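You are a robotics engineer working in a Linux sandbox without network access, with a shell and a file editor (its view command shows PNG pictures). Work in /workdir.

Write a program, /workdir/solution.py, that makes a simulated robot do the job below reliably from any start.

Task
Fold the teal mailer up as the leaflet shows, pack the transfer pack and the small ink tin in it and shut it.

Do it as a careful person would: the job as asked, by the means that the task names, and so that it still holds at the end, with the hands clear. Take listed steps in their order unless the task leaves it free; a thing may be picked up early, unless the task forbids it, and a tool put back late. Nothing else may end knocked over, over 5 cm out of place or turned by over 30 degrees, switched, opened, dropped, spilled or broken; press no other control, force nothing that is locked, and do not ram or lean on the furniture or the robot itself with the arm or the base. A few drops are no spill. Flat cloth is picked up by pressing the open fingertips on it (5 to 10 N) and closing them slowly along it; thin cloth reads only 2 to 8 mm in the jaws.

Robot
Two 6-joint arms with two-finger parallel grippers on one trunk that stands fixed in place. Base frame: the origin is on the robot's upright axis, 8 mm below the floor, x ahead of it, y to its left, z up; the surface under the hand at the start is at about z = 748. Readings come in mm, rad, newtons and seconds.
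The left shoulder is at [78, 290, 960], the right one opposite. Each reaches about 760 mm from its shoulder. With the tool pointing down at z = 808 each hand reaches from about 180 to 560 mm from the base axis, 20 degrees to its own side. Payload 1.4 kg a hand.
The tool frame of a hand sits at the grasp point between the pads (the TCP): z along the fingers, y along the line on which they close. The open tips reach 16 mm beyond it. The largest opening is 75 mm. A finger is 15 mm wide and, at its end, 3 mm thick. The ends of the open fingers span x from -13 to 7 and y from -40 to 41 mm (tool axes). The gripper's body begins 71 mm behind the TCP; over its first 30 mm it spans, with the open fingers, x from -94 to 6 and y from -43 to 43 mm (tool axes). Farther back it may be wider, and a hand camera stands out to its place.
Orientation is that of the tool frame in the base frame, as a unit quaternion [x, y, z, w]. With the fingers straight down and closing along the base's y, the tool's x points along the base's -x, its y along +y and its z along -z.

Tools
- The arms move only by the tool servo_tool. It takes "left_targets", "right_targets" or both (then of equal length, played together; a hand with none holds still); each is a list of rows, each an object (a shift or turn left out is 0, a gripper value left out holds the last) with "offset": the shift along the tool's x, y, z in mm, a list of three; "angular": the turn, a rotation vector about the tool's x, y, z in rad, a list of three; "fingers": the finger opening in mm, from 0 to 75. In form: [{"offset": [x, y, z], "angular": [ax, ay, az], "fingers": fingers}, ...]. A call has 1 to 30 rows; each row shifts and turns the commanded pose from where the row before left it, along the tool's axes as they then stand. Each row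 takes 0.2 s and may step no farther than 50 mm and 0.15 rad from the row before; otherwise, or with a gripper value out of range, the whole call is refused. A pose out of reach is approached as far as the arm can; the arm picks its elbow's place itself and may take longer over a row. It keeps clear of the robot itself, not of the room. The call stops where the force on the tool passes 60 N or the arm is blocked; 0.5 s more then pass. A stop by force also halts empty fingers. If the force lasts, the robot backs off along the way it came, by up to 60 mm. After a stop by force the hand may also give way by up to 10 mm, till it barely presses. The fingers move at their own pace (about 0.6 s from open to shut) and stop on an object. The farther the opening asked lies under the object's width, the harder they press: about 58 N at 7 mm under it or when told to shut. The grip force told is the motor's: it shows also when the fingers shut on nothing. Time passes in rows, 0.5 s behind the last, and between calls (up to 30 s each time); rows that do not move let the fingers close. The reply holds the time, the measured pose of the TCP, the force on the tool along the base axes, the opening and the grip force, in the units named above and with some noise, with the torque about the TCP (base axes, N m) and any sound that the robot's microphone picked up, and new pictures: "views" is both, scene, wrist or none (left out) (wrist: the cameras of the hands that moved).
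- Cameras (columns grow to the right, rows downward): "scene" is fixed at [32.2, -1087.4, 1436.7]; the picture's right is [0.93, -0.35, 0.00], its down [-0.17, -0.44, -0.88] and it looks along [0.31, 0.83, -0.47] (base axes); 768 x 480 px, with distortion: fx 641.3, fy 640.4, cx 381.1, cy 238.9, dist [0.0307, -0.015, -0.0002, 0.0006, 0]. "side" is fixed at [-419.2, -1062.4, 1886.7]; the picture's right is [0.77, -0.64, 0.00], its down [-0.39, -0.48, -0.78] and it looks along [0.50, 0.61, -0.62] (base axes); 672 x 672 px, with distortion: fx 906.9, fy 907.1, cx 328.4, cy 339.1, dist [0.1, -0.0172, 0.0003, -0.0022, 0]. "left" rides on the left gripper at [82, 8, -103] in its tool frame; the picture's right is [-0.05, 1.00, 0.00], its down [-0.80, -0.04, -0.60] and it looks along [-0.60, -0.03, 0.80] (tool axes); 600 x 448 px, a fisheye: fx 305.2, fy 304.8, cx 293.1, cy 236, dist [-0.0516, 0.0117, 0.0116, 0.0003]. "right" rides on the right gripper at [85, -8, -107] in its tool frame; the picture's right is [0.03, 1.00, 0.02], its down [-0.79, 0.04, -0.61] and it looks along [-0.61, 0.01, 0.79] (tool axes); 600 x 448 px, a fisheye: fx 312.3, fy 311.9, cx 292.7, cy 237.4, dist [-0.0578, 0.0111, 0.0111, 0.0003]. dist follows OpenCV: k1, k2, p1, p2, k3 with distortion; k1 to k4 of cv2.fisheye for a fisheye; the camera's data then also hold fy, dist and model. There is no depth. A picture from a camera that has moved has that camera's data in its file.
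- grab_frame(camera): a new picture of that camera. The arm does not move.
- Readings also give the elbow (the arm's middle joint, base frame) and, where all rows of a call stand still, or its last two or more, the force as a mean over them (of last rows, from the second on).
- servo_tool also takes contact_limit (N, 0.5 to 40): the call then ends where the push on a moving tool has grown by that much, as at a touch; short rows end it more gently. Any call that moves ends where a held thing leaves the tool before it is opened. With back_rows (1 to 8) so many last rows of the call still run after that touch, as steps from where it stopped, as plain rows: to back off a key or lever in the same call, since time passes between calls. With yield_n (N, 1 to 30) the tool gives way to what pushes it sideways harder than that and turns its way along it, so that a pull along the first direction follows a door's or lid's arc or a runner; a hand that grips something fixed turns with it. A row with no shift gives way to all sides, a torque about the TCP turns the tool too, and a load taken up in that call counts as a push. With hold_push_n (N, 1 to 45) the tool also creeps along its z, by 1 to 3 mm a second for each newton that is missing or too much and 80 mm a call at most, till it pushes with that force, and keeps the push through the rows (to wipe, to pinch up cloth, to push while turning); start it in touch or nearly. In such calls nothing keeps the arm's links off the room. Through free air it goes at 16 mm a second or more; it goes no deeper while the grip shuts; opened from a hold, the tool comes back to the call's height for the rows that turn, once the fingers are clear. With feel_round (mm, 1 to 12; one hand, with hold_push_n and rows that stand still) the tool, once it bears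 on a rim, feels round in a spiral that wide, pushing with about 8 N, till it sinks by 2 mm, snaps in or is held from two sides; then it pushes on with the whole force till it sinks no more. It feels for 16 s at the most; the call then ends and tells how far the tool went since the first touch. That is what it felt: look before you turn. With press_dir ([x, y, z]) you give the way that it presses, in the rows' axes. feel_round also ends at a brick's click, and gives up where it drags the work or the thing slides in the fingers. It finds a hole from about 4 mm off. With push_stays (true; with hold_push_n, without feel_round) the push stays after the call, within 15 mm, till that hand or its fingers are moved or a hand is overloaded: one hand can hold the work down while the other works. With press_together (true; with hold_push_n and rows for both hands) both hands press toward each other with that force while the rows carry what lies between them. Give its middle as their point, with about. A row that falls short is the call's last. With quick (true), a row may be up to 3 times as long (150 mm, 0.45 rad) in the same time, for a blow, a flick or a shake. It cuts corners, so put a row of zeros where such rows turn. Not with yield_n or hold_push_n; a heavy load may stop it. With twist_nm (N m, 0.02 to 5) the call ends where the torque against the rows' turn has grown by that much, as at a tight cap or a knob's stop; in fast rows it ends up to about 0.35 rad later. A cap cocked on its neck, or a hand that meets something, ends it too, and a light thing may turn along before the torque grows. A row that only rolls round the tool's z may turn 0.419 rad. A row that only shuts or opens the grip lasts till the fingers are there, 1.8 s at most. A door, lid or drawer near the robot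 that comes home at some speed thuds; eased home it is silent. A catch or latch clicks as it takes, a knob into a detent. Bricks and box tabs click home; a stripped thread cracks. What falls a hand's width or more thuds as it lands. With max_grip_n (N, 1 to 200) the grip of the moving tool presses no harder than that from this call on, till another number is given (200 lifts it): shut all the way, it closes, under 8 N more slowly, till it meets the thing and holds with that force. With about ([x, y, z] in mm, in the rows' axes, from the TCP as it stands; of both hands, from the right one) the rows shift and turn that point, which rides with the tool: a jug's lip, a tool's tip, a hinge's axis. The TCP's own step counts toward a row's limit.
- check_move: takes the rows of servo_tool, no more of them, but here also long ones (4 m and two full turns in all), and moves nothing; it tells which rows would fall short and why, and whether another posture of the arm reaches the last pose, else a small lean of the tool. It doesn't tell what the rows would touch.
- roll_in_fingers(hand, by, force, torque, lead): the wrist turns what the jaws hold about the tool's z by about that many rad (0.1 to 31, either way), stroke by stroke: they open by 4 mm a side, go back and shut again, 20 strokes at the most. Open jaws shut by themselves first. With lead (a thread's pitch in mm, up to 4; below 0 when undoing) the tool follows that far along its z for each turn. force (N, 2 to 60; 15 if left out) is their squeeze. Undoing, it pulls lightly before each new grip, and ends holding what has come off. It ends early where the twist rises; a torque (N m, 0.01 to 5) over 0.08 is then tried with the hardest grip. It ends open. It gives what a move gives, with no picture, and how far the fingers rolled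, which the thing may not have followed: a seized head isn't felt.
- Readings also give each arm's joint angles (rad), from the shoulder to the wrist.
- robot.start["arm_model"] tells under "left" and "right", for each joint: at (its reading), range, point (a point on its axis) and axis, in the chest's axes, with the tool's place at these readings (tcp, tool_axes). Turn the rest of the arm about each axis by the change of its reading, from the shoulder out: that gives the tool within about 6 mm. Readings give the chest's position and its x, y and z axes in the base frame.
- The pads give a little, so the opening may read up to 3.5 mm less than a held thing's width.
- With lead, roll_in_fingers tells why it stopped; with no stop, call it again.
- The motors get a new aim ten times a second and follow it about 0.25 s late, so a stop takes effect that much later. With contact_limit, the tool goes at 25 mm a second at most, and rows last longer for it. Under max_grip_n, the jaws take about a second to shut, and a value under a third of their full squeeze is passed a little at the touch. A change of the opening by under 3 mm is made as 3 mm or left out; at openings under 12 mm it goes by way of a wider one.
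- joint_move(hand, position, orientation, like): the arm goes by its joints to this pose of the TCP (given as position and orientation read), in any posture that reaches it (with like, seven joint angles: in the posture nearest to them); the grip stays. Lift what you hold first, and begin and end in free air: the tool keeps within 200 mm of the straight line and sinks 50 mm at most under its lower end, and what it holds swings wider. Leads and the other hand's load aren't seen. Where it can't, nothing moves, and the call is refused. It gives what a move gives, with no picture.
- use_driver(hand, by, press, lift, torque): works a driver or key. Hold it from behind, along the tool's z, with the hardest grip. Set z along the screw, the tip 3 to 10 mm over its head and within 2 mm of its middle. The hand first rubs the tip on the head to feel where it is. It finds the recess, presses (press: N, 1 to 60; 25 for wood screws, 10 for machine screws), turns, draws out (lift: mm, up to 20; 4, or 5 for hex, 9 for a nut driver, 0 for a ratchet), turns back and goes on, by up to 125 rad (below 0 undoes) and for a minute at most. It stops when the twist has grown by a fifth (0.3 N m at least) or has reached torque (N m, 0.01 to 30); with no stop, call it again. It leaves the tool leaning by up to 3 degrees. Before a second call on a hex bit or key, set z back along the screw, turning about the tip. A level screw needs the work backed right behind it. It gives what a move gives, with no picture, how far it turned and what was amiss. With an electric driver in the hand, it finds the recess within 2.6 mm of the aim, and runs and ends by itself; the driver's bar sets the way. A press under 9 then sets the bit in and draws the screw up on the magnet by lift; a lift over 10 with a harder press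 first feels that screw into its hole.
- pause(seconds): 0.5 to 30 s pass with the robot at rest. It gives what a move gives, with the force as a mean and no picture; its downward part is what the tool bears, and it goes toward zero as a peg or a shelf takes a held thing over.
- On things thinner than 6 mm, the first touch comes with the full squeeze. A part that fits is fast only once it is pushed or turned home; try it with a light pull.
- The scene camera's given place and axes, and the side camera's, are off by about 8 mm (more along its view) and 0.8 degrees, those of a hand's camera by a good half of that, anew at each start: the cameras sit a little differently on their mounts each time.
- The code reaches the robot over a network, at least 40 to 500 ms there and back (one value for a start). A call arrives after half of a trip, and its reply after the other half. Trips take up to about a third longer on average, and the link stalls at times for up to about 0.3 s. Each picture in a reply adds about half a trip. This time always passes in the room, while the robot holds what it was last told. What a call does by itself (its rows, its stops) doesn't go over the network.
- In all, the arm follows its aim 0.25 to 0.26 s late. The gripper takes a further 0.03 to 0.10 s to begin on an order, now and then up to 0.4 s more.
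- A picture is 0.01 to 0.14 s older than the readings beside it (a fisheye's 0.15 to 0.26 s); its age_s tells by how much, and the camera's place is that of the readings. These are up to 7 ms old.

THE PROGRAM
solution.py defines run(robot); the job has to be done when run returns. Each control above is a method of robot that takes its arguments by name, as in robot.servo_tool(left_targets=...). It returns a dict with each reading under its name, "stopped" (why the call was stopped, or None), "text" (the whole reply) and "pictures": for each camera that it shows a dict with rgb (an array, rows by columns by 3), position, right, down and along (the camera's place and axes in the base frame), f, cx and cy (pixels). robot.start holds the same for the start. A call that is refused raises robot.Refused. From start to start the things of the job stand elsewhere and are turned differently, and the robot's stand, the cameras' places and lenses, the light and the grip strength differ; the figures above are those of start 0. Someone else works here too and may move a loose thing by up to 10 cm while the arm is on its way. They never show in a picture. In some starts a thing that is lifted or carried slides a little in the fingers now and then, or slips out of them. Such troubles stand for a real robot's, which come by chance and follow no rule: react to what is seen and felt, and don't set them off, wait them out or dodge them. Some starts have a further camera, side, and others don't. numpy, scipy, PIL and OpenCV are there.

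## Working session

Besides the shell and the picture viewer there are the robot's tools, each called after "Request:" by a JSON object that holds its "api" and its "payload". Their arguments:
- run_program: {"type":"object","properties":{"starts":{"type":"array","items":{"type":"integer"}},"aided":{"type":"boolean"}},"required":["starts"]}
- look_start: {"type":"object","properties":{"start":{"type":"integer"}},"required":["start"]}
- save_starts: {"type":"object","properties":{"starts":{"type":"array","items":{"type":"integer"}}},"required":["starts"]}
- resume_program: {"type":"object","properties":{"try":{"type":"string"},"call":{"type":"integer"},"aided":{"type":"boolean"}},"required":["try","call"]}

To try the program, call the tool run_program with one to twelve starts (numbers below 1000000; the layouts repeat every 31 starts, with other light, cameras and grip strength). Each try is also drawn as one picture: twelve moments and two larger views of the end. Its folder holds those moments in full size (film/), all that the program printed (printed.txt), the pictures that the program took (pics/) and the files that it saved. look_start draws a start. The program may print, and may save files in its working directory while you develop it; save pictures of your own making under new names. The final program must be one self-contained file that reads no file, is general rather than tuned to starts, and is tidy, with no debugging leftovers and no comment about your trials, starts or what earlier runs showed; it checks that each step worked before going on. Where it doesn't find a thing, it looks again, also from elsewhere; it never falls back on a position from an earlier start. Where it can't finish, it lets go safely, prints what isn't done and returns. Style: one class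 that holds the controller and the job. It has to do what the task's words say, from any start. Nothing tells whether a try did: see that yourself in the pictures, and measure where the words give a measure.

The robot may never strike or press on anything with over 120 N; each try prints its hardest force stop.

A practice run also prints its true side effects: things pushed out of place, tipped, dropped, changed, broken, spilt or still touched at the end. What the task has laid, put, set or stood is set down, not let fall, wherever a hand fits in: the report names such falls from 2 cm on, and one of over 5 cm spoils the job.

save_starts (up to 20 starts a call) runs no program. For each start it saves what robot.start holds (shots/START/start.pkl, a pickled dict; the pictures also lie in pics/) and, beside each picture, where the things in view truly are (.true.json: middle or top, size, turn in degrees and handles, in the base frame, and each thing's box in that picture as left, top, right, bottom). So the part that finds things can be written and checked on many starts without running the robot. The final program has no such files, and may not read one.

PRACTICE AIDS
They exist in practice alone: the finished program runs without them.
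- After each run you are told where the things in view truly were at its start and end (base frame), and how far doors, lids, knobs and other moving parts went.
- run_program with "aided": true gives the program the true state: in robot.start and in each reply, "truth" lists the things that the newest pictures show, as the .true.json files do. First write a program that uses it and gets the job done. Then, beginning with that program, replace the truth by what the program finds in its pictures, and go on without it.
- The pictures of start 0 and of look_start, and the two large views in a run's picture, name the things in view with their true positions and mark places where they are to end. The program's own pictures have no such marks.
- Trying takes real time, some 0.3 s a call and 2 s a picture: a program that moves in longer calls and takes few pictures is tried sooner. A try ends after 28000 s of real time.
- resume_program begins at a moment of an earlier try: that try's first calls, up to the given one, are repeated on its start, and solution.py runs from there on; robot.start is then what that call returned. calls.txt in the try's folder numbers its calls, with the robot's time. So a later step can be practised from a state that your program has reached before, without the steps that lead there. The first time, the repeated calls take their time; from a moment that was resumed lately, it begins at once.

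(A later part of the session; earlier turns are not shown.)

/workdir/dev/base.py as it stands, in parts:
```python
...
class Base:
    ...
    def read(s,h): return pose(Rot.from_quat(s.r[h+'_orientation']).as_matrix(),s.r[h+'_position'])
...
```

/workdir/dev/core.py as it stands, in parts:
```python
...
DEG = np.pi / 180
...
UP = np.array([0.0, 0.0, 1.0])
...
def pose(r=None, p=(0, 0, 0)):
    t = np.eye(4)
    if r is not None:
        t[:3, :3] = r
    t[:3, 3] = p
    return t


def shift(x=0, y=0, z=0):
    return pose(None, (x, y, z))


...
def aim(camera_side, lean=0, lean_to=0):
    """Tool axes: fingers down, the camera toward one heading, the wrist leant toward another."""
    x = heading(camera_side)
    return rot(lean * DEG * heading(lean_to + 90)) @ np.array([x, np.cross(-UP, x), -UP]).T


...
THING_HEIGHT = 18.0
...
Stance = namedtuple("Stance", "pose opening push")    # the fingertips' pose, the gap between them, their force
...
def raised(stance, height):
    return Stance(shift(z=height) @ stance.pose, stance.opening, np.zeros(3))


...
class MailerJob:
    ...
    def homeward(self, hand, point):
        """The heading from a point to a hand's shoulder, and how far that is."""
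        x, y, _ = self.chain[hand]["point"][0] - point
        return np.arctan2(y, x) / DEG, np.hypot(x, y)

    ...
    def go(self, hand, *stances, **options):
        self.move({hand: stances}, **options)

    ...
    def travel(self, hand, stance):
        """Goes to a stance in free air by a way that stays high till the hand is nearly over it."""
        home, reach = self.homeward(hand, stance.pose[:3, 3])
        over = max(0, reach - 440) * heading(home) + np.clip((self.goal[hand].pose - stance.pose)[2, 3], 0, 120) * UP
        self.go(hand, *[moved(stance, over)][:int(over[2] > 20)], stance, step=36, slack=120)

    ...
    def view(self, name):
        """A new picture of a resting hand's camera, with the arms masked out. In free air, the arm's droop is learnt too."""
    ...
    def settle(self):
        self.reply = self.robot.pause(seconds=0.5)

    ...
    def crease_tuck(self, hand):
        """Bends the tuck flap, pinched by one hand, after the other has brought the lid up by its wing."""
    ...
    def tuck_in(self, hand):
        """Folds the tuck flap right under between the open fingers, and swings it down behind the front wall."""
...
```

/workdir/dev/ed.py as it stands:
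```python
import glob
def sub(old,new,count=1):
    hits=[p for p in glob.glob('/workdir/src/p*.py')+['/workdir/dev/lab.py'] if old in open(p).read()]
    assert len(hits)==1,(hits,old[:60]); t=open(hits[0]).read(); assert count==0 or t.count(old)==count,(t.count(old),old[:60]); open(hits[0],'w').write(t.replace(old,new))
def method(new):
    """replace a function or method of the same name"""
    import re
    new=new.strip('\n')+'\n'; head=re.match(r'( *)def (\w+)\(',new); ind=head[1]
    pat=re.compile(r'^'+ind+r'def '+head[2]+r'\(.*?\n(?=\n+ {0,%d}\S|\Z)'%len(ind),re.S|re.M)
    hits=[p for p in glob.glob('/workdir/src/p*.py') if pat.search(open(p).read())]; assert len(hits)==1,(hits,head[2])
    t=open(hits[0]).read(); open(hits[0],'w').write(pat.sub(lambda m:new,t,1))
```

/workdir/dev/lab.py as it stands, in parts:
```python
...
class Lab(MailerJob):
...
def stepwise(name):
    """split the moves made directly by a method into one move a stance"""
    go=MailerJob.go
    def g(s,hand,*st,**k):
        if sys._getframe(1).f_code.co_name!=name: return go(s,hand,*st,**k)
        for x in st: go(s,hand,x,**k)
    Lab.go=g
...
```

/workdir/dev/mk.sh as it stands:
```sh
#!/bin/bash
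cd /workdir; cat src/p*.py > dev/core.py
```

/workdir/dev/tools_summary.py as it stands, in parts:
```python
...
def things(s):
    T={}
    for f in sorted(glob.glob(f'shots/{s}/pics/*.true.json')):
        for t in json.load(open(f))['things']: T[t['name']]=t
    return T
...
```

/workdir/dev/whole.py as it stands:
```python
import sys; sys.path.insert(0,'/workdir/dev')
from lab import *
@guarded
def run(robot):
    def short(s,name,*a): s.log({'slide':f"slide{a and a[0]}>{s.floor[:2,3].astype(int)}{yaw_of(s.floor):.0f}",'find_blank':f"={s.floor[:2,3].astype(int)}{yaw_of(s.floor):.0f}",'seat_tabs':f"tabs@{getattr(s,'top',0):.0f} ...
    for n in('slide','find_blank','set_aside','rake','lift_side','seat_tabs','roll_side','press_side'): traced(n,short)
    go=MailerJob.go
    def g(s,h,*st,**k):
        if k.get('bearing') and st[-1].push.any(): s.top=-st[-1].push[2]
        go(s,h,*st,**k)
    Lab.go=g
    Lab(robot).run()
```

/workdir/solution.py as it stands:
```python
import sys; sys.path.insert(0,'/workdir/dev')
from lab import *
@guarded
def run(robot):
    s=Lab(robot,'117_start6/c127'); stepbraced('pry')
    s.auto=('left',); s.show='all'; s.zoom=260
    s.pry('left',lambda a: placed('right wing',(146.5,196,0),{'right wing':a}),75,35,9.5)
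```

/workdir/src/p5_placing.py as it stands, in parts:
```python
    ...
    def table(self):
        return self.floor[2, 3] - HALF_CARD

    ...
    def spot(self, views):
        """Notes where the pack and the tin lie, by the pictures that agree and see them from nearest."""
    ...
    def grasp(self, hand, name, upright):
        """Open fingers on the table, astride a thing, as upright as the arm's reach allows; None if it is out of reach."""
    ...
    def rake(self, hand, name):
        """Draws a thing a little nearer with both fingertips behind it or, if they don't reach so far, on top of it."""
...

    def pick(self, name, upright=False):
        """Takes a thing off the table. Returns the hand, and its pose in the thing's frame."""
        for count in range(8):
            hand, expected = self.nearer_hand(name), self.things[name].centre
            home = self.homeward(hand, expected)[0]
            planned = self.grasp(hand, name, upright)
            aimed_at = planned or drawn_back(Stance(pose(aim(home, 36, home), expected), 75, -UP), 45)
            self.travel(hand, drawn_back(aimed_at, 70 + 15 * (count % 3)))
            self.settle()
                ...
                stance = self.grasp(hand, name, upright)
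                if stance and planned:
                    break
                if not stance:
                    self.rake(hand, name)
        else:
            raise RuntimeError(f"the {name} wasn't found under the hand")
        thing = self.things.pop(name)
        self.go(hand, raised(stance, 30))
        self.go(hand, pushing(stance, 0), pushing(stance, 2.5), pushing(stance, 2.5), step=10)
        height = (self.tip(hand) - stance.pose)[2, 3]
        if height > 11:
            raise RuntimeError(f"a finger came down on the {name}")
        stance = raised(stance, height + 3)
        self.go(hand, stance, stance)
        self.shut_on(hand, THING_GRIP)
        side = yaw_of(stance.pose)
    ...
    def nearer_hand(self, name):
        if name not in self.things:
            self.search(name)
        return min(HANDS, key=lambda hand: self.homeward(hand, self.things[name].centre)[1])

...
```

```bash
cd /workdir && python3 - <<'E'
import sys; sys.path.insert(0,'/workdir/dev')
from ed import *
t=open('src/p5_placing.py').read()
a=t.index('    def pick(self'); b=t.index('        self.go(hand, raised(stance, 30))')
t=t[:a]+'''    def peer(self, hand, name, stance, distance, above):
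        """Looks at a thing from short of a stance, so that it shows some degrees above the fingertips. Tells if it is still there."""
        x, _, z = self.mount[hand][:3, 3]
        aside = (distance - THING_HEIGHT - z) * np.tan(np.arctan2(x, -z) - above * DEG) - x
        self.travel(hand, Stance(stance.pose @ shift(aside, 0, -distance), 75, np.zeros(3)))
        self.settle()
        expected = self.things.pop(name).centre
        self.spot([self.view(hand)])
        return name in self.things and np.linalg.norm(self.things[name].centre - expected) < 30

    def close_in(self, name, upright):
        """Brings a hand over a thing, looking from afar and then from near by. Returns the hand and its stance for the grasp."""
        for above in (0, -6, 6) * 3:
            hand, centre = self.nearer_hand(name), self.things[name].centre
            home = self.homeward(hand, centre)[0]
            stance = self.grasp(hand, name, upright)
            if not self.peer(hand, name, stance or Stance(pose(aim(home, 36, home), centre), 75, -UP), 125, above + (9 if stance else 14)):
                continue
            if not (stance := self.grasp(hand, name, upright)):
                self.rake(hand, name)
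                continue
            thing = self.things[name]
            if not self.peer(hand, name, stance, 55, 2) and above == 6:
                self.things.setdefault(name, thing)    # from near by it doesn't show whole
            if name in self.things and (stance := self.grasp(hand, name, upright)):
                return hand, stance
        raise RuntimeError(f"the {name} wasn't found under the hand")

    def pick(self, name, upright=False):
        """Takes a thing off the table. Returns the hand, its pose in the thing's frame, and the thing."""
        hand, stance = self.close_in(name, upright)
        thing = self.things.pop(name)
'''+t[b:]
open('src/p5_placing.py','w').write(t)
E
cp dev/whole.py solution.py; python3 dev/dry.py 6 26 20 2>&1 | grep -v "card\|SHELF" | tail -20
```

```text
fold_side>press_side:1680 arms 23 wrist wrist true
fold_side>press_side:1681 arms 21 wrist wrist true
fold_side>look_at_side:1130 arms 25 rail wrist true
The mailer is folded, packed and shut.
26 fold_side>press_side:1680 arms 22 wrist wrist true
fold_side>press_side:1681 arms 20 wrist wrist true
fold_side>look_at_side:1130 arms 24 rail wrist true
The mailer is folded, packed and shut.
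20 rake The mailer is folded, packed and shut.
dry done
```

```bash
cd /workdir && python3 - <<'E'
import sys; sys.path.insert(0,'/workdir/dev')
from ed import *
sub('''            if not self.peer(hand, name, stance, 55, 2) and above == 6:
                self.things.setdefault(name, thing)    # from near by it doesn't show whole
            if name in self.things and (stance := self.grasp(hand, name, upright)):
''','''            seen = self.peer(hand, name, stance, 55, 2)
            self.things.setdefault(name, thing)    # from near by it may not show whole; a second look from afar then has to do
            if (seen or above) and (stance := self.grasp(hand, name, upright)):
''')
E
python3 dev/dry.py 6 2>&1 | grep -v "card\|SHELF\|arms" | tail -20
```

```text
The mailer is folded, packed and shut.
dry done
```

Request:
{"api": "run_program", "payload": {"starts": [6,10,13,14], "aided": true}}

```text
start 6: the program ran to its end; ended at 534 s after 343 calls; force stops 0; side effects: order box is still touched; picture: runs/121_start6/film.png
truly, at the start (base frame, mm): teal mailer middle [461.0, -16.0, 740.0], turned -38.0 degrees; transfer pack middle [304.0, 322.0, 748.0], turned 168.0 degrees; teal mailer inside top [464.0, -13.0, 741.0], turned -38.0 degrees; small ink tin middle [484.0, -335.0, 747.0], turned -18.0 degrees; teal mailer left inner wall middle [301.0, 110.0, 740.0], turned to 0.0 degrees (shut 90.0, open 0.0); teal mailer left wall top middle [328.0, 89.0, 740.0], turned to 0.0 degrees (shut 90.0, open 0.0); teal mailer left outer wall middle [355.0, 68.0, 740.0], turned to 0.0 degrees (shut 90.0, open 0.0); teal mailer left back ear middle [418.0, 135.0, 740.0], turned to 0.0 degrees (shut 90.0, open 0.0); teal mailer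 left front ear middle [304.0, -9.0, 740.0], turned to -0.0 degrees (shut 90.0, open 0.0); teal mailer left lid wing middle [486.0, 201.0, 740.0], turned to 0.0 degrees (shut 90.0, open 0.0); teal mailer back wall middle [519.0, 57.0, 740.0], turned to -0.0 degrees (shut 90.0, open 0.0); teal mailer front wall middle [404.0, -89.0, 740.0], turned to 0.0 degrees (shut 90.0, open 0.0); teal mailer lid middle [576.0, 129.0, 740.0], turned to -0.0 degrees (shut 90.0, open 0.0); teal mailer tuck flap middle [630.0, 197.0, 740.0], turned to -0.0 degrees (shut 90.0, open 0.0)
truly, at the end (base frame, mm): teal mailer middle [409.0, 2.0, 740.0], turned -86.0 degrees; transfer pack middle [304.0, 347.0, 748.0], turned -166.0 degrees; teal mailer inside top [413.0, 2.0, 741.0], turned -86.0 degrees; small ink tin middle [484.0, -335.0, 747.0], turned -18.0 degrees; teal mailer right front ear middle [339.0, -125.0, 770.0], turned to -37.6 degrees (shut 90.0, open 0.0); teal mailer right outer wall middle [419.0, -133.0, 740.0], turned to 0.2 degrees (shut 90.0, open 0.0); teal mailer left front ear middle [366.0, 102.0, 771.0], turned to 84.5 degrees (shut 90.0, open 0.0); teal mailer left outer wall middle [398.0, 137.0, 740.0], turned to 0.2 degrees (shut 90.0, open 0.0); teal mailer right wall top middle [422.0, -167.0, 740.0], turned to 0.1 degrees (shut 90.0, open 0.0); teal mailer left back ear middle [490.0, 136.0, 740.0], turned to 0.1 degrees (shut 90.0, open 0.0); teal mailer back wall middle [502.0, 9.0, 740.0], turned to 0.0 degrees (shut 90.0, open 0.0); teal mailer right inner wall middle [425.0, -201.0, 740.0], turned to -0.0 degrees (shut 90.0, open 0.0); teal mailer left wall top middle [395.0, 171.0, 740.0], turned to 0.0 degrees (shut 90.0, open 0.0); teal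 mailer front wall middle [346.0, -3.0, 771.0], turned to 88.1 degrees (shut 90.0, open 0.0); teal mailer left inner wall middle [393.0, 206.0, 740.0], turned to -0.0 degrees (shut 90.0, open 0.0); teal mailer right back ear middle [510.0, -118.0, 740.0], turned to 0.1 degrees (shut 90.0, open 0.0)
truly, parts that move: teal mailer left inner wall turns from 90 (shut) to 0 (open) degrees: 0 at the start, 0 to 0 on the way, -0 at the end; teal mailer left wall top turns from 90 (shut) to 0 (open) degrees: 0 at the start, 0 to 0 on the way, 0 at the end; teal mailer left outer wall turns from 90 (shut) to 0 (open) degrees: 0 at the start, 0 to 0.4 on the way, 0.2 at the end; teal mailer left back ear turns from 90 (shut) to 0 (open) degrees: 0 at the start, 0 to 0.1 on the way, 0.1 at the end; teal mailer left front ear turns from 90 (shut) to 0 (open) degrees: -0 at the start, -78.2 to 160.6 on the way, 84.5 at the end; teal mailer left lid wing turns from 90 (shut) to 0 (open) degrees: 0 at the start, 0 to 172 on the way, 89.2 at the end; teal mailer back wall turns from 90 (shut) to 0 (open) degrees: -0 at the start, -0 to -0 on the way, 0 at the end; teal mailer front wall turns from 90 (shut) to 0 (open) degrees: 0 at the start, 0 to 161.2 on the way, 88.1 at the end
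Trying again: the front wall's ear wasn't caught.
Trying again: the front wall's ear wasn't caught.
SystemError('too many troubles') RuntimeError("the fingers didn't catch the card") [('run', 12), ('run', 1911), ('work', 1904), ('_attempt', 129), ('attempt', 1894), ('_recover', 133)]

start 10: the program ran to its end; ended at 1177 s after 611 calls; force stops 0; side effects: none; picture: runs/121_start10/film.png
truly, at the start (base frame, mm): teal mailer middle [499.0, 16.0, 746.0], turned 21.0 degrees; transfer pack middle [363.0, 369.0, 753.0], turned 120.0 degrees; teal mailer inside top [498.0, 20.0, 748.0], turned 21.0 degrees; small ink tin middle [436.0, -328.0, 754.0], turned -145.0 degrees; teal mailer left inner wall middle [309.0, -57.0, 746.0], turned to 0.0 degrees (shut 90.0, open 0.0); teal mailer left wall top middle [341.0, -45.0, 746.0], turned to 0.0 degrees (shut 90.0, open 0.0); teal mailer left outer wall middle [373.0, -32.0, 746.0], turned to 0.0 degrees (shut 90.0, open 0.0); teal mailer left front ear middle [413.0, -115.0, 746.0], turned to -0.0 degrees (shut 90.0, open 0.0); teal mailer left back ear middle [347.0, 56.0, 746.0], turned to 0.0 degrees (shut 90.0, open 0.0); teal mailer front wall middle [532.0, -71.0, 746.0], turned to 0.0 degrees (shut 90.0, open 0.0); teal mailer left lid wing middle [325.0, 148.0, 746.0], turned to 0.0 degrees (shut 90.0, open 0.0); teal mailer back wall middle [466.0, 103.0, 746.0], turned to -0.0 degrees (shut 90.0, open 0.0); teal mailer tuck flap middle [402.0, 270.0, 746.0], turned to -0.0 degrees (shut 90.0, open 0.0); teal mailer lid middle [433.0, 188.0, 746.0], turned to -0.0 degrees (shut 90.0, open 0.0); teal mailer right front ear middle [651.0, -24.0, 746.0], turned to -0.0 degrees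 (shut 90.0, open 0.0); teal mailer right outer wall middle [625.0, 64.0, 746.0], turned to 0.0 degrees (shut 90.0, open 0.0)
truly, at the end (base frame, mm): teal mailer middle [464.0, -114.0, 746.0], turned -106.0 degrees; transfer pack middle [468.0, -76.0, 756.0], turned 73.0 degrees; teal mailer inside top [468.0, -115.0, 748.0], turned -106.0 degrees; small ink tin middle [447.0, -161.0, 757.0], turned -75.0 degrees; teal mailer left front ear middle [459.0, -8.0, 776.0], turned to 89.6 degrees (shut 90.0, open 0.0); teal mailer left outer wall middle [492.0, -14.0, 778.0], turned to 89.6 degrees (shut 90.0, open 0.0); teal mailer left wall top middle [491.0, -17.0, 809.0], turned to 88.7 degrees (shut 90.0, open 0.0); teal mailer left inner wall middle [490.0, -21.0, 778.0], turned to 90.7 degrees (shut 90.0, open 0.0); teal mailer left lid wing middle [488.0, -27.0, 830.0], turned to 94.7 degrees (shut 90.0, open 0.0); teal mailer left back ear middle [524.0, -27.0, 776.0], turned to 89.6 degrees (shut 90.0, open 0.0); teal mailer front wall middle [405.0, -97.0, 778.0], turned to 90.6 degrees (shut 90.0, open 0.0); teal mailer lid middle [478.0, -118.0, 848.0], turned to 49.6 degrees (shut 90.0, open 0.0); teal mailer back wall middle [523.0, -131.0, 778.0], turned to 90.6 degrees (shut 90.0, open 0.0); teal mailer tuck flap middle [408.0, -98.0, 878.0], turned to 55.2 degrees (shut 90.0, open 0.0); teal mailer right lid wing middle [438.0, -203.0, 830.0], turned to 89.1 degrees (shut 90.0, open 0.0); teal mailer right inner wall middle [438.0, -207.0, 779.0], turned to 91.6 degrees (shut 90.0, open 0.0)
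truly, parts that move: teal mailer left inner wall turns from 90 (shut) to 0 (open) degrees: 0 at the start, 0 to 114.6 on the way, 90.7 at the end; teal mailer left wall top turns from 90 (shut) to 0 (open) degrees: 0 at the start, 0 to 96.7 on the way, 88.7 at the end; teal mailer left outer wall turns from 90 (shut) to 0 (open) degrees: 0 at the start, 0 to 90.4 on the way, 89.6 at the end; teal mailer left front ear turns from 90 (shut) to 0 (open) degrees: -0 at the start, -78.9 to 161.3 on the way, 89.6 at the end; teal mailer left back ear turns from 90 (shut) to 0 (open) degrees: 0 at the start, 0 to 172 on the way, 89.6 at the end; teal mailer front wall turns from 90 (shut) to 0 (open) degrees: 0 at the start, 0 to 161.7 on the way, 90.6 at the end; teal mailer left lid wing turns from 90 (shut) to 0 (open) degrees: 0 at the start, -2.1 to 172 on the way, 94.7 at the end; teal mailer back wall turns from 90 (shut) to 0 (open) degrees: -0 at the start, -0 to 91.4 on the way, 90.6 at the end
Trying again: a finger came down on the small ink tin.
Trying again: the fingers didn't catch the card.
SystemError('too many troubles') RuntimeError("the fingers didn't catch the card") [('run', 12), ('run', 1911), ('work', 1904), ('_attempt', 129), ('attempt', 1894), ('_recover', 133)]

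start 13: the program ran to its end; ended at 1135 s after 566 calls; force stops 0; side effects: none; picture: runs/121_start13/film.png
truly, at the start (base frame, mm): teal mailer middle [373.0, -79.0, 739.0], turned -34.0 degrees; transfer pack middle [305.0, 381.0, 746.0], turned 100.0 degrees; teal mailer inside top [375.0, -75.0, 741.0], turned -34.0 degrees; small ink tin middle [504.0, -355.0, 747.0], turned 101.0 degrees; teal mailer front wall middle [321.0, -156.0, 739.0], turned to 0.0 degrees (shut 90.0, open 0.0); teal mailer left front ear middle [216.0, -85.0, 739.0], turned to -0.0 degrees (shut 90.0, open 0.0); teal mailer left outer wall middle [260.0, -4.0, 739.0], turned to 0.0 degrees (shut 90.0, open 0.0); teal mailer right front ear middle [428.0, -226.0, 739.0], turned to -0.0 degrees (shut 90.0, open 0.0); teal mailer left wall top middle [231.0, 15.0, 739.0], turned to 0.0 degrees (shut 90.0, open 0.0); teal mailer right outer wall middle [485.0, -153.0, 739.0], turned to 0.0 degrees (shut 90.0, open 0.0); teal mailer back wall middle [424.0, -1.0, 739.0], turned to -0.0 degrees (shut 90.0, open 0.0); teal mailer left inner wall middle [202.0, 34.0, 739.0], turned to 0.0 degrees (shut 90.0, open 0.0); teal mailer right wall top middle [514.0, -173.0, 739.0], turned to 0.0 degrees (shut 90.0, open 0.0); teal mailer left back ear middle [317.0, 68.0, 739.0], turned to 0.0 degrees (shut 90.0, open 0.0); teal mailer right back ear middle [529.0, -73.0, 739.0], turned to 0.0 degrees (shut 90.0, open 0.0); teal mailer right inner wall middle [543.0, -192.0, 739.0], turned to 0.0 degrees (shut 90.0, open 0.0)
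truly, at the end (base frame, mm): teal mailer middle [511.0, -88.0, 739.0], turned -99.0 degrees; transfer pack middle [516.0, -54.0, 749.0], turned 81.0 degrees; teal mailer inside top [515.0, -88.0, 741.0], turned -99.0 degrees; small ink tin middle [499.0, -144.0, 750.0], turned -175.0 degrees; teal mailer left front ear middle [493.0, 16.0, 769.0], turned to 89.5 degrees (shut 90.0, open 0.0); teal mailer left outer wall middle [527.0, 15.0, 771.0], turned to 89.6 degrees (shut 90.0, open 0.0); teal mailer left wall top middle [527.0, 11.0, 802.0], turned to 90.3 degrees (shut 90.0, open 0.0); teal mailer left inner wall middle [526.0, 8.0, 771.0], turned to 89.1 degrees (shut 90.0, open 0.0); teal mailer left lid wing middle [525.0, 1.0, 825.0], turned to 94.7 degrees (shut 90.0, open 0.0); teal mailer left back ear middle [560.0, 6.0, 770.0], turned to 89.5 degrees (shut 90.0, open 0.0); teal mailer front wall middle [451.0, -78.0, 771.0], turned to 90.6 degrees (shut 90.0, open 0.0); teal mailer lid middle [527.0, -90.0, 842.0], turned to 48.5 degrees (shut 90.0, open 0.0); teal mailer tuck flap middle [456.0, -79.0, 876.0], turned to 52.6 degrees (shut 90.0, open 0.0); teal mailer back wall middle [572.0, -97.0, 771.0], turned to 90.1 degrees (shut 90.0, open 0.0); teal mailer right lid wing middle [497.0, -179.0, 825.0], turned to 89.6 degrees (shut 90.0, open 0.0); teal mailer right front ear middle [463.0, -181.0, 769.0], turned to 89.5 degrees (shut 90.0, open 0.0)
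truly, parts that move: teal mailer front wall turns from 90 (shut) to 0 (open) degrees: 0 at the start, 0 to 159.7 on the way, 90.6 at the end; teal mailer left front ear turns from 90 (shut) to 0 (open) degrees: -0 at the start, -73.3 to 161.3 on the way, 89.5 at the end; teal mailer left outer wall turns from 90 (shut) to 0 (open) degrees: 0 at the start, 0 to 90.4 on the way, 89.6 at the end; teal mailer right front ear turns from 90 (shut) to 0 (open) degrees: -0 at the start, -73.4 to 161.3 on the way, 89.5 at the end; teal mailer left wall top turns from 90 (shut) to 0 (open) degrees: 0 at the start, 0 to 98.1 on the way, 90.3 at the end; teal mailer right outer wall turns from 90 (shut) to 0 (open) degrees: 0 at the start, 0 to 90.4 on the way, 89.6 at the end; teal mailer back wall turns from 90 (shut) to 0 (open) degrees: -0 at the start, -0 to 91.2 on the way, 90.1 at the end; teal mailer left inner wall turns from 90 (shut) to 0 (open) degrees: 0 at the start, 0 to 108.6 on the way, 89.1 at the end
Trying again: the front wall's ear wasn't caught.
Trying again: the fingers didn't catch the card.
SystemError('too many troubles') RuntimeError("the fingers didn't catch the card") [('run', 12), ('run', 1911), ('work', 1904), ('_attempt', 129), ('attempt', 1894), ('_recover', 133)]

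start 14: the program ran to its end; ended at 1027 s after 574 calls; force stops 0; side effects: none; picture: runs/121_start14/film.png
truly, at the start (base frame, mm): teal mailer middle [460.0, -176.0, 739.0], turned 0.0 degrees; transfer pack middle [537.0, 193.0, 747.0], turned -53.0 degrees; teal mailer inside top [460.0, -172.0, 740.0], turned 0.0 degrees; small ink tin middle [385.0, -577.0, 746.0], turned 101.0 degrees; teal mailer left front ear middle [333.0, -268.0, 739.0], turned to -0.0 degrees (shut 90.0, open 0.0); teal mailer front wall middle [460.0, -269.0, 739.0], turned to 0.0 degrees (shut 90.0, open 0.0); teal mailer left outer wall middle [325.0, -176.0, 739.0], turned to -0.0 degrees (shut 90.0, open 0.0); teal mailer left wall top middle [290.0, -176.0, 739.0], turned to 0.0 degrees (shut 90.0, open 0.0); teal mailer left inner wall middle [256.0, -176.0, 739.0], turned to 0.0 degrees (shut 90.0, open 0.0); teal mailer right front ear middle [588.0, -268.0, 739.0], turned to -0.0 degrees (shut 90.0, open 0.0); teal mailer left back ear middle [333.0, -85.0, 739.0], turned to 0.0 degrees (shut 90.0, open 0.0); teal mailer back wall middle [460.0, -83.0, 739.0], turned to -0.0 degrees (shut 90.0, open 0.0); teal mailer right outer wall middle [595.0, -177.0, 739.0], turned to 0.0 degrees (shut 90.0, open 0.0); teal mailer tuck flap middle [460.0, 96.0, 739.0], turned to -0.0 degrees (shut 90.0, open 0.0); teal mailer right wall top middle [630.0, -177.0, 739.0], turned to 0.0 degrees (shut 90.0, open 0.0); teal mailer right inner wall middle [664.0, -177.0, 739.0], turned to 0.0 degrees (shut 90.0, open 0.0)
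truly, at the end (base frame, mm): teal mailer middle [580.0, -9.0, 800.0], turned -91.0 degrees; transfer pack middle [569.0, 18.0, 768.0], turned -91.0 degrees; teal mailer inside top [578.0, -9.0, 804.0], turned -91.0 degrees; small ink tin middle [535.0, -65.0, 749.0], turned -52.0 degrees; teal mailer right lid wing middle [455.0, -99.0, 835.0], turned to 89.0 degrees (shut 90.0, open 0.0); teal mailer left lid wing middle [459.0, 83.0, 835.0], turned to 95.3 degrees (shut 90.0, open 0.0); teal mailer tuck flap middle [369.0, -4.0, 854.0], turned to 0.2 degrees (shut 90.0, open 0.0); teal mailer lid middle [457.0, -6.0, 859.0], turned to 2.6 degrees (shut 90.0, open 0.0); teal mailer right wall top middle [514.0, -108.0, 800.0], turned to 81.9 degrees (shut 90.0, open 0.0); teal mailer left wall top middle [519.0, 92.0, 800.0], turned to 88.4 degrees (shut 90.0, open 0.0); teal mailer left back ear middle [552.0, 92.0, 834.0], turned to 89.5 degrees (shut 90.0, open 0.0); teal mailer right outer wall middle [546.0, -112.0, 800.0], turned to 89.6 degrees (shut 90.0, open 0.0); teal mailer right inner wall middle [545.0, -105.0, 800.0], turned to 97.3 degrees (shut 90.0, open 0.0); teal mailer left outer wall middle [551.0, 95.0, 800.0], turned to 89.6 degrees (shut 90.0, open 0.0); teal mailer left inner wall middle [550.0, 88.0, 800.0], turned to 91.0 degrees (shut 90.0, open 0.0); teal mailer back wall middle [548.0, -8.0, 862.0], turned to 90.0 degrees (shut 90.0, open 0.0)
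truly, parts that move: teal mailer left front ear turns from 90 (shut) to 0 (open) degrees: -0 at the start, -78.9 to 161.2 on the way, 89.5 at the end; teal mailer front wall turns from 90 (shut) to 0 (open) degrees: 0 at the start, 0 to 161.7 on the way, 90.1 at the end; teal mailer left outer wall turns from 90 (shut) to 0 (open) degrees: -0 at the start, -1.4 to 90.4 on the way, 89.6 at the end; teal mailer left wall top turns from 90 (shut) to 0 (open) degrees: 0 at the start, -1.2 to 95.7 on the way, 88.4 at the end; teal mailer left inner wall turns from 90 (shut) to 0 (open) degrees: 0 at the start, -1.3 to 112.8 on the way, 91 at the end; teal mailer right front ear turns from 90 (shut) to 0 (open) degrees: -0 at the start, -78.9 to 161.7 on the way, 89.6 at the end; teal mailer left back ear turns from 90 (shut) to 0 (open) degrees: 0 at the start, 0 to 172 on the way, 89.5 at the end; teal mailer back wall turns from 90 (shut) to 0 (open) degrees: -0 at the start, -0 to 92.2 on the way, 90 at the end
Trying again: the mailer isn't where it was.
Giving up: the mailer was lost from sight. Not done: shut the lid.
```

```bash
cd /workdir && ./S 4
```

```text
## 121_start10 set_aside =[493 30]22 set_aside TROUBLE 44 a finger came down on the tin ['place_blank:1386', 'set_aside:1292', 'pick:1245'] =[493 30]23 set_aside =[492 30]22 slide8>[437 26]-3 =[431 26]-2 slide16>[400 0]-90 =[412 15]-83 slide20>[400 0]-90 =[399 -4]-93 >calibrate >L wing >R wing @197 Lw=96 >lift_front R @231 F=23 Rfe=34 >raise_front R @246 F=47 @255 Rfe=-0 @271 F=92 Lfe=-42 Rfe=-42 >turn_ear L @276 Rw=96 @285 Lfe=7 ERR Lfe-7 >turn_ear L @290 ERR Lfe-7 @299 Lfe=86 >turn_ear R @313 F=89 Rfe=6 >bring_back >turn_ear R @337 Rfe=84 | box[0 4] >L back ear @342 | box[0 5] @360 Lbe=95 | box[0 4] >R back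 ear @365 | box[2 4] @383 Rbe=95 | box[2 5] >fold_side R @403 B=90 lid=-39 Lbe=87 Rbe=89 ERR Lbe+6 lift_side @420 ERR F-6 click, click tabs@24 roll_side @438 Rfe=90 Rt=82 Ri=98 ERR Rt+8 press_side @446 Ro=90 Rt=88 @452 Ri=91 >bring_back @462 Rw=88 | box[0 5] ERR Rw+5 >fold_side L @471 | box[-1 5] lift_side @488 | box[-1 4] click, click tabs@19 roll_side @504 Lfe=90 Lo=90 Lt=82 Li=97 ERR Lt+7 press_side @512 Lt=89 Li=91 >pack pack >put_in pack filled 6176 [-28 -1 10] [318 46 8] >pack tin >put_in tin filled 8400 [-28 -1 10] [55 1 11] >shut L @579 lid=2 tuck=64 @591 tuck=52 >bring_back TROUBLE 594 the fingers didn't catch the card ['bring_back:1825', 'pinch:1414'] f@604 lid=49 tuck=55 f@608 >bring_back TROUBLE 611 the fingers didn't catch the card ['bring_back:1825', 'pinch:1414']
SystemError('too many troubles') RuntimeError("the fingers didn't catch the card") [('run', 12), ('run', 1911), ('work', 1904), ('_attempt', 129), ('attempt', 1894), ('_recover', 133)] 
## 121_start13 slide18>[400 0]-90 =[395 0]-89 >calibrate >L wing >R wing @116 Lw=97 >R wing >lift_front R TROUBLE 167 the front wall's ear wasn't caught ['lift_front:1512'] f@177 Rfe=14 | box[2 4] f@181 >lift_front R @197 F=23 Rfe=36 ERR Rfe-9 >raise_front R @202 ERR Rfe-10 @212 F=48 @221 Rfe=-0 @237 F=90 Lfe=-37 Rfe=-34 >turn_ear L @242 Rw=97 @251 Lfe=8 >turn_ear L @265 Lfe=86 >turn_ear R @279 Rfe=7 >turn_ear R @293 Rfe=86 | box[1 4] >L back ear @316 Lbe=97 | box[1 4] >R back ear @339 Rbe=95 | box[3 4] >fold_side R @359 B=87 lid=-39 Lbe=89 Rbe=89 ERR Lbe+6 lift_side @377 B=90 ERR F-5 click, click tabs@19 roll_side @393 Lbe=97 Ro=90 Rt=81 Ri=99 Rw=84 press_side @401 Rt=90 ERR Rt-12 @407 Rfe=90 Ri=89 >bring_back @417 | box[0 5] >fold_side L @426 | box[1 4] lift_side @443 | box[2 4] click, click tabs@19 roll_side @459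 Lfe=90 Lo=90 Lt=84 Li=95 | box[3 4] ERR Lt+5 press_side @467 Lt=90 Li=89 ERR Lt-9 @473 Lbe=90 >pack pack >put_in pack filled 7024 [-30 -1 10] [350 70 8] >pack tin >put_in tin filled 9776 [-30 -1 10] [56 -1 11] >shut L @534 lid=4 tuck=64 Rw=90 @546 lid=48 tuck=53 >bring_back TROUBLE 549 the fingers didn't catch the card ['bring_back:1825', 'pinch:1414'] f@559 f@563 >bring_back TROUBLE 566 the fingers didn't catch the card ['bring_back:1825', 'pinch:1414']
SystemError('too many troubles') RuntimeError("the fingers didn't catch the card") [('run', 12), ('run', 1911), ('work', 1904), ('_attempt', 129), ('attempt', 1894), ('_recover', 133)] 
## 121_start14 set_aside =[463 -177]-0 slide16>[400 0]-90 =[367 49]-56 set_aside =[368 50]-56 slide18>[400 0]-90 =[404 4]-88 (flat ok) >fold_side R @364 B=92 lid=-38 Lbe=89 Lw=85 ERR Lw+6 lift_side click, click tabs@30 roll_side @403 B=87 Rfe=90 Rt=79 Ri=100 press_side @411 Ro=90 Rt=84 Ri=95 @417 Lbe=78 | box[-1 4] ERR Rt+5 Ri-6 >bring_back @427 | box[-1 5] ERR Rt+7 Ri-7 >fold_side L @436 | box[1 4] ERR lid-5 Rt+6 Ri-7 lift_side @453 Lbe=90 Lw=96 ERR lid-5 Lw-7 Rt+6 Ri-7 click, click tabs@19 roll_side @469 Lfe=90 Lo=90 Lt=87 Li=93 ERR Lw-7 Rt+6 Ri-7 press_side @477 ERR Lt-8 Lw-7 Rt+6 Ri-7 @483 ERR Rt+8 Ri-8 >pack pack >put_in pack @502 ERR Rt+8 Ri-8 filled 7360 [-27 -3 11] [578 -17 7] @506 ERR Rt+8 Ri-8 >pack tin >put_in tin @525 ERR Rt+8 Ri-8 filled 9968 [-27 -3 11] [54 -1 10] @529 ERR Rt+8 Ri-8 >shut L @LOST 544 B=90 lid=3 Rw=89 | box[5 169] ERR tuck+66 Rt+8 Ri-8 Rw+5 0.31 TROUBLE 544 the mailer isn't where it was ['shut:1798', 'tuck_in:1774', '_measure:105', 'measure:1140'] f@LOST 554 | box[5 169] ERR tuck+66 Rt+8 Ri-8 Rw+5 0.35 f@LOST 559 | box[5 169] ERR tuck+66 Rt+8 Ri-8 Rw+5 0.37 f@LOST 564 | box[5 169] ERR tuck+66 Rt+8 Ri-8 Rw+5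 0.44 f@LOST 569 | box[5 169] ERR tuck+66 Rt+8 Ri-8 Rw+5 0.58
Giving up: the mailer was lost from sight. Not done: shut the lid. 
## 121_start6 set_aside =[466 -19]-39 slide18>[400 0]-90 =[406 -2]-91 >calibrate >L wing @130 | box[-3 9] yaw2 >L wing @153 Lw=16 | box[0 8] yaw2 >R wing @176 Lw=92 ERR Lw-10 >lift_front R TROUBLE 204 the front wall's ear wasn't caught ['lift_front:1512'] f@214 f@218 ERR F+15 Lfe-9 Rfe-23 >bring_back @228 ERR F+11 Lfe-6 Rfe-18 >lift_front R @233 ERR F+9 Rfe-19 TROUBLE 238 the front wall's ear wasn't caught ['lift_front:1512'] f@248 Rfe=11 f@252 ERR F+14 Lfe-9 Rfe-24 >lift_front R @257 | box[4 3] ERR F+10 Lfe-6 Rfe-24 @268 F=23 Rfe=39 ERR Rfe-32 >raise_front R @273 Lw=89 ERR Rfe-31 @283 F=46 @292 Rfe=0 @308 F=89 Lfe=-40 Rfe=-38 ERR Rfe+38 >turn_ear L @313 Rw=93 | box[-1 11] yaw2 ERR Rfe+38 @322 Lfe=6 ERR Lfe-6 Rfe+38 >turn_ear L @327 | box[2 8] yaw2 ERR Lfe-6 Rfe+38 @336 Lfe=84 ERR Rfe+38 >turn_ear R @341 ERR Rfe+38 TROUBLE 343 the fingers didn't catch the card ['turn_ear:1569', 'pinch:1414']
SystemError('too many troubles') RuntimeError("the fingers didn't catch the card") [('run', 12), ('run', 1911), ('work', 1904), ('_attempt', 129), ('attempt', 1894), ('_recover', 133)] 
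```

```bash
cd /workdir && cat > solution.py <<'E'
import sys; sys.path.insert(0,'/workdir/dev')
from lab import *
@guarded
def run(robot):
    s=Lab(robot,'121_start13/c534'); stepwise('tuck_in')
    s.auto=('scene',); s.show='all'
    s.tuck_in('left')
E
python3 dev/dry.py 2>&1 | grep -v "card\|SHELF" | tail
```

```text
dry done
```

Request:
{"api": "resume_program", "payload": {"try": "121_start13", "call": 534, "aided": true}}

```text
start 13: the program ran to its end; ended at 1096 s after 28 calls; force stops 0; side effects: order box front is still touched; order box lid is still touched; order box flap is still touched; picture: runs/122_start13/film.png
truly, at the start (base frame, mm): teal mailer middle [373.0, -79.0, 739.0], turned -34.0 degrees; transfer pack middle [305.0, 381.0, 746.0], turned 100.0 degrees; teal mailer inside top [375.0, -75.0, 741.0], turned -34.0 degrees; small ink tin middle [504.0, -355.0, 747.0], turned 101.0 degrees; teal mailer front wall middle [321.0, -156.0, 739.0], turned to 0.0 degrees (shut 90.0, open 0.0); teal mailer left front ear middle [216.0, -85.0, 739.0], turned to -0.0 degrees (shut 90.0, open 0.0); teal mailer left outer wall middle [260.0, -4.0, 739.0], turned to 0.0 degrees (shut 90.0, open 0.0); teal mailer right front ear middle [428.0, -226.0, 739.0], turned to -0.0 degrees (shut 90.0, open 0.0); teal mailer left wall top middle [231.0, 15.0, 739.0], turned to 0.0 degrees (shut 90.0, open 0.0); teal mailer right outer wall middle [485.0, -153.0, 739.0], turned to 0.0 degrees (shut 90.0, open 0.0); teal mailer back wall middle [424.0, -1.0, 739.0], turned to -0.0 degrees (shut 90.0, open 0.0); teal mailer left inner wall middle [202.0, 34.0, 739.0], turned to 0.0 degrees (shut 90.0, open 0.0); teal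 mailer right wall top middle [514.0, -173.0, 739.0], turned to 0.0 degrees (shut 90.0, open 0.0); teal mailer left back ear middle [317.0, 68.0, 739.0], turned to 0.0 degrees (shut 90.0, open 0.0); teal mailer right back ear middle [529.0, -73.0, 739.0], turned to 0.0 degrees (shut 90.0, open 0.0); teal mailer right inner wall middle [543.0, -192.0, 739.0], turned to 0.0 degrees (shut 90.0, open 0.0)
truly, at the end (base frame, mm): teal mailer middle [460.0, -8.0, 739.0], turned -93.0 degrees; transfer pack middle [460.0, 22.0, 749.0], turned 87.0 degrees; teal mailer inside top [464.0, -8.0, 741.0], turned -93.0 degrees; small ink tin middle [453.0, -66.0, 750.0], turned -165.0 degrees; teal mailer tuck flap middle [406.0, -5.0, 817.0], turned to 104.5 degrees (shut 90.0, open 0.0); teal mailer lid middle [464.0, -8.0, 824.0], turned to 68.3 degrees (shut 90.0, open 0.0); teal mailer right front ear middle [420.0, -106.0, 770.0], turned to 89.5 degrees (shut 90.0, open 0.0); teal mailer front wall middle [398.0, -5.0, 771.0], turned to 89.6 degrees (shut 90.0, open 0.0); teal mailer left lid wing middle [460.0, 82.0, 802.0], turned to 94.7 degrees (shut 90.0, open 0.0); teal mailer left wall top middle [466.0, 92.0, 802.0], turned to 90.5 degrees (shut 90.0, open 0.0); teal mailer right outer wall middle [454.0, -111.0, 771.0], turned to 89.6 degrees (shut 90.0, open 0.0); teal mailer left front ear middle [431.0, 94.0, 770.0], turned to 89.5 degrees (shut 90.0, open 0.0); teal mailer right inner wall middle [455.0, -104.0, 772.0], turned to 90.3 degrees (shut 90.0, open 0.0); teal mailer right lid wing middle [450.0, -100.0, 802.0], turned to 89.6 degrees (shut 90.0, open 0.0); teal mailer right wall top middle [455.0, -108.0, 802.0], turned to 89.1 degrees (shut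 90.0, open 0.0); teal mailer left inner wall middle [465.0, 88.0, 771.0], turned to 88.9 degrees (shut 90.0, open 0.0)
truly, parts that move: teal mailer front wall turns from 90 (shut) to 0 (open) degrees: 0 at the start, 0 to 159.7 on the way, 89.6 at the end; teal mailer left front ear turns from 90 (shut) to 0 (open) degrees: -0 at the start, -73.3 to 161.3 on the way, 89.5 at the end; teal mailer left outer wall turns from 90 (shut) to 0 (open) degrees: 0 at the start, 0 to 90.4 on the way, 89.6 at the end; teal mailer right front ear turns from 90 (shut) to 0 (open) degrees: -0 at the start, -73.4 to 161.3 on the way, 89.5 at the end; teal mailer left wall top turns from 90 (shut) to 0 (open) degrees: 0 at the start, 0 to 98.1 on the way, 90.5 at the end; teal mailer right outer wall turns from 90 (shut) to 0 (open) degrees: 0 at the start, 0 to 90.4 on the way, 89.6 at the end; teal mailer back wall turns from 90 (shut) to 0 (open) degrees: -0 at the start, -0 to 91.2 on the way, 90.3 at the end; teal mailer left inner wall turns from 90 (shut) to 0 (open) degrees: 0 at the start, 0 to 108.6 on the way, 88.9 at the end
```

```bash
cd /workdir && ./L
```

```text
122_start13
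1 g | B=90 F=89 lid=4 tuck=64 Lt=90 Lw=95 Rbe=90 Rfe=90 Ro=90 Rt=89 Ri=90 Rw=90 | box[1 3 0] l[49 53 240] e[0 0 0] f[2 -8 -3] w72 r[130 -74 17] e[29 -47 -50] f[1 0 1]
tuck_in 538 Lbe=90 Lfe=90 Lo=90 Li=89 | box[1 3] 
2 g | | box[1 3 0] l[29 51 211] e[0 -1 -2] f[-2 5 1] w72 r[130 -73 17] e[29 -47 -50] f[0 -1 1]
3 g | lid=6 tuck=67 | box[1 3 0] l[22 50 200] e[0 -2 -3] f[0 1 0] w72 r[130 -73 17] e[29 -47 -50] f[1 1 0]
4 g | lid=18 | box[1 3 0] l[22 22 186] e[-1 -2 -1] f[-1 5 2] w72 r[130 -73 17] e[29 -47 -50] f[1 -1 1]
5 g | lid=29 tuck=83 | box[1 3 0] l[23 5 160] e[0 -1 -1] f[-2 4 3] w72 r[130 -73 17] e[29 -47 -50] f[1 0 -1]
6 g | tuck=101 | box[1 5 0] yaw-1 l[23 4 146] e[1 1 3] f[0 3 4] w64 r[130 -73 17] e[29 -47 -50] f[0 0 0]
7 g | lid=32 tuck=113 | box[1 10 0] yaw-2 l[24 3 135] e[2 2 2] f[0 3 3] w47 g2 r[130 -73 17] e[29 -47 -50] f[1 -1 0]
8 g | | box[1 10 0] yaw-2 l[23 1 134] e[1 0 1] f[0 3 3] w48 g2 r[130 -73 17] e[29 -47 -50] f[1 -1 0]
9 braced | lid=45 | box[1 10 0] yaw-2 l[23 -13 120] e[1 -3 -2] f[-2 4 2] w48 g2 r[130 -73 17] e[29 -46 -50] f[1 -2 1]
10 braced | lid=55 tuck=110 | box[1 10 0] yaw-2 l[24 -22 104] e[2 -2 -4] f[-2 2 2] w48 g2 r[130 -74 18] e[29 -47 -49] f[0 0 1]
11 braced | lid=65 | box[1 10 0] yaw-2 l[24 -28 89] e[2 -1 -4] f[-1 1 1] w47 g2 r[130 -75 18] e[29 -48 -49] f[0 0 0]
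 KEY stopped in row 2 (left hand) the held thing left the tool; the commanded pose is now the measured one
12 braced | lid=68 tuck=104 | box[4 20 0] yaw-2 l[20 -25 83] e[-2 5 5] f[1 -2 4] w47 r[129 -71 21] e[28 -45 -46] f[-1 2 -2]
13 braced | | box[4 20 0] yaw-2 l[20 -25 83] e[-2 5 5] f[1 -2 4] w47 r[129 -71 21] e[28 -45 -46] f[-1 2 -2]
```

```bash
cd /workdir && ls runs/121_start13/c5*.pkl runs/121_start10/c5*.pkl | sed 's/runs.121_//' | tr '\n' ' '; cat > solution.py <<'E'
import sys; sys.path.insert(0,'/workdir/dev')
from lab import *
@guarded
def run(robot):
    s=Lab(robot,'121_start14/c529'); stepwise('crease_tuck')
    s.auto=('scene',); s.show='all'
    s.crease_tuck('left')
E
python3 dev/dry.py 2>&1 | grep -v "card\|SHELF" | tail
```

```text
start10/c504.pkl start10/c512.pkl start10/c518.pkl start10/c537.pkl start10/c541.pkl start10/c560.pkl start10/c564.pkl start10/c579.pkl start10/c591.pkl start13/c515.pkl start13/c519.pkl start13/c534.pkl start13/c546.pkl start13/c559.pkl start13/c563.pkl dry done
```

Request:
{"api": "resume_program", "payload": {"try": "121_start14", "call": 529, "aided": true}}

```text
start 14: the program ran to its end; ended at 990 s after 58 calls; force stops 0; side effects: order box right side is still touched; order box right roll is still touched; picture: runs/123_start14/film.png
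truly, at the start (base frame, mm): teal mailer middle [460.0, -176.0, 739.0], turned 0.0 degrees; transfer pack middle [537.0, 193.0, 747.0], turned -53.0 degrees; teal mailer inside top [460.0, -172.0, 740.0], turned 0.0 degrees; small ink tin middle [385.0, -577.0, 746.0], turned 101.0 degrees; teal mailer left front ear middle [333.0, -268.0, 739.0], turned to -0.0 degrees (shut 90.0, open 0.0); teal mailer front wall middle [460.0, -269.0, 739.0], turned to 0.0 degrees (shut 90.0, open 0.0); teal mailer left outer wall middle [325.0, -176.0, 739.0], turned to -0.0 degrees (shut 90.0, open 0.0); teal mailer left wall top middle [290.0, -176.0, 739.0], turned to 0.0 degrees (shut 90.0, open 0.0); teal mailer left inner wall middle [256.0, -176.0, 739.0], turned to 0.0 degrees (shut 90.0, open 0.0); teal mailer right front ear middle [588.0, -268.0, 739.0], turned to -0.0 degrees (shut 90.0, open 0.0); teal mailer left back ear middle [333.0, -85.0, 739.0], turned to 0.0 degrees (shut 90.0, open 0.0); teal mailer back wall middle [460.0, -83.0, 739.0], turned to -0.0 degrees (shut 90.0, open 0.0); teal mailer right outer wall middle [595.0, -177.0, 739.0], turned to 0.0 degrees (shut 90.0, open 0.0); teal mailer tuck flap middle [460.0, 96.0, 739.0], turned to -0.0 degrees (shut 90.0, open 0.0); teal mailer right wall top middle [630.0, -177.0, 739.0], turned to 0.0 degrees (shut 90.0, open 0.0); teal mailer right inner wall middle [664.0, -177.0, 739.0], turned to 0.0 degrees (shut 90.0, open 0.0)
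truly, at the end (base frame, mm): teal mailer middle [414.0, 0.0, 739.0], turned -91.0 degrees; transfer pack middle [411.0, 27.0, 750.0], turned -92.0 degrees; teal mailer inside top [418.0, 0.0, 740.0], turned -91.0 degrees; small ink tin middle [412.0, -54.0, 749.0], turned -129.0 degrees; teal mailer right wall top middle [412.0, -99.0, 802.0], turned to 82.0 degrees (shut 90.0, open 0.0); teal mailer right front ear middle [378.0, -99.0, 769.0], turned to 89.8 degrees (shut 90.0, open 0.0); teal mailer right outer wall middle [412.0, -103.0, 770.0], turned to 90.2 degrees (shut 90.0, open 0.0); teal mailer right inner wall middle [412.0, -96.0, 771.0], turned to 97.3 degrees (shut 90.0, open 0.0); teal mailer right lid wing middle [446.0, -93.0, 861.0], turned to 88.7 degrees (shut 90.0, open 0.0); teal mailer right back ear middle [446.0, -100.0, 768.0], turned to 90.0 degrees (shut 90.0, open 0.0); teal mailer tuck flap middle [441.0, 0.0, 930.0], turned to 66.8 degrees (shut 90.0, open 0.0); teal mailer front wall middle [352.0, 1.0, 770.0], turned to 89.4 degrees (shut 90.0, open 0.0); teal mailer lid middle [471.0, -1.0, 861.0], turned to 2.8 degrees (shut 90.0, open 0.0); teal mailer back wall middle [475.0, -1.0, 770.0], turned to 90.7 degrees (shut 90.0, open 0.0); teal mailer left lid wing middle [449.0, 89.0, 861.0], turned to 95.3 degrees (shut 90.0, open 0.0); teal mailer left wall top middle [416.0, 100.0, 802.0], turned to 88.4 degrees (shut 90.0, open 0.0)
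truly, parts that move: teal mailer left front ear turns from 90 (shut) to 0 (open) degrees: -0 at the start, -78.9 to 161.2 on the way, 89.5 at the end; teal mailer front wall turns from 90 (shut) to 0 (open) degrees: 0 at the start, 0 to 161.7 on the way, 89.4 at the end; teal mailer left outer wall turns from 90 (shut) to 0 (open) degrees: -0 at the start, -1.4 to 90.4 on the way, 89.6 at the end; teal mailer left wall top turns from 90 (shut) to 0 (open) degrees: 0 at the start, -1.2 to 95.7 on the way, 88.4 at the end; teal mailer left inner wall turns from 90 (shut) to 0 (open) degrees: 0 at the start, -1.3 to 112.8 on the way, 90.9 at the end; teal mailer right front ear turns from 90 (shut) to 0 (open) degrees: -0 at the start, -78.9 to 161.7 on the way, 89.8 at the end; teal mailer left back ear turns from 90 (shut) to 0 (open) degrees: 0 at the start, 0 to 172 on the way, 89.5 at the end; teal mailer back wall turns from 90 (shut) to 0 (open) degrees: -0 at the start, -0 to 92.2 on the way, 90.7 at the end
```

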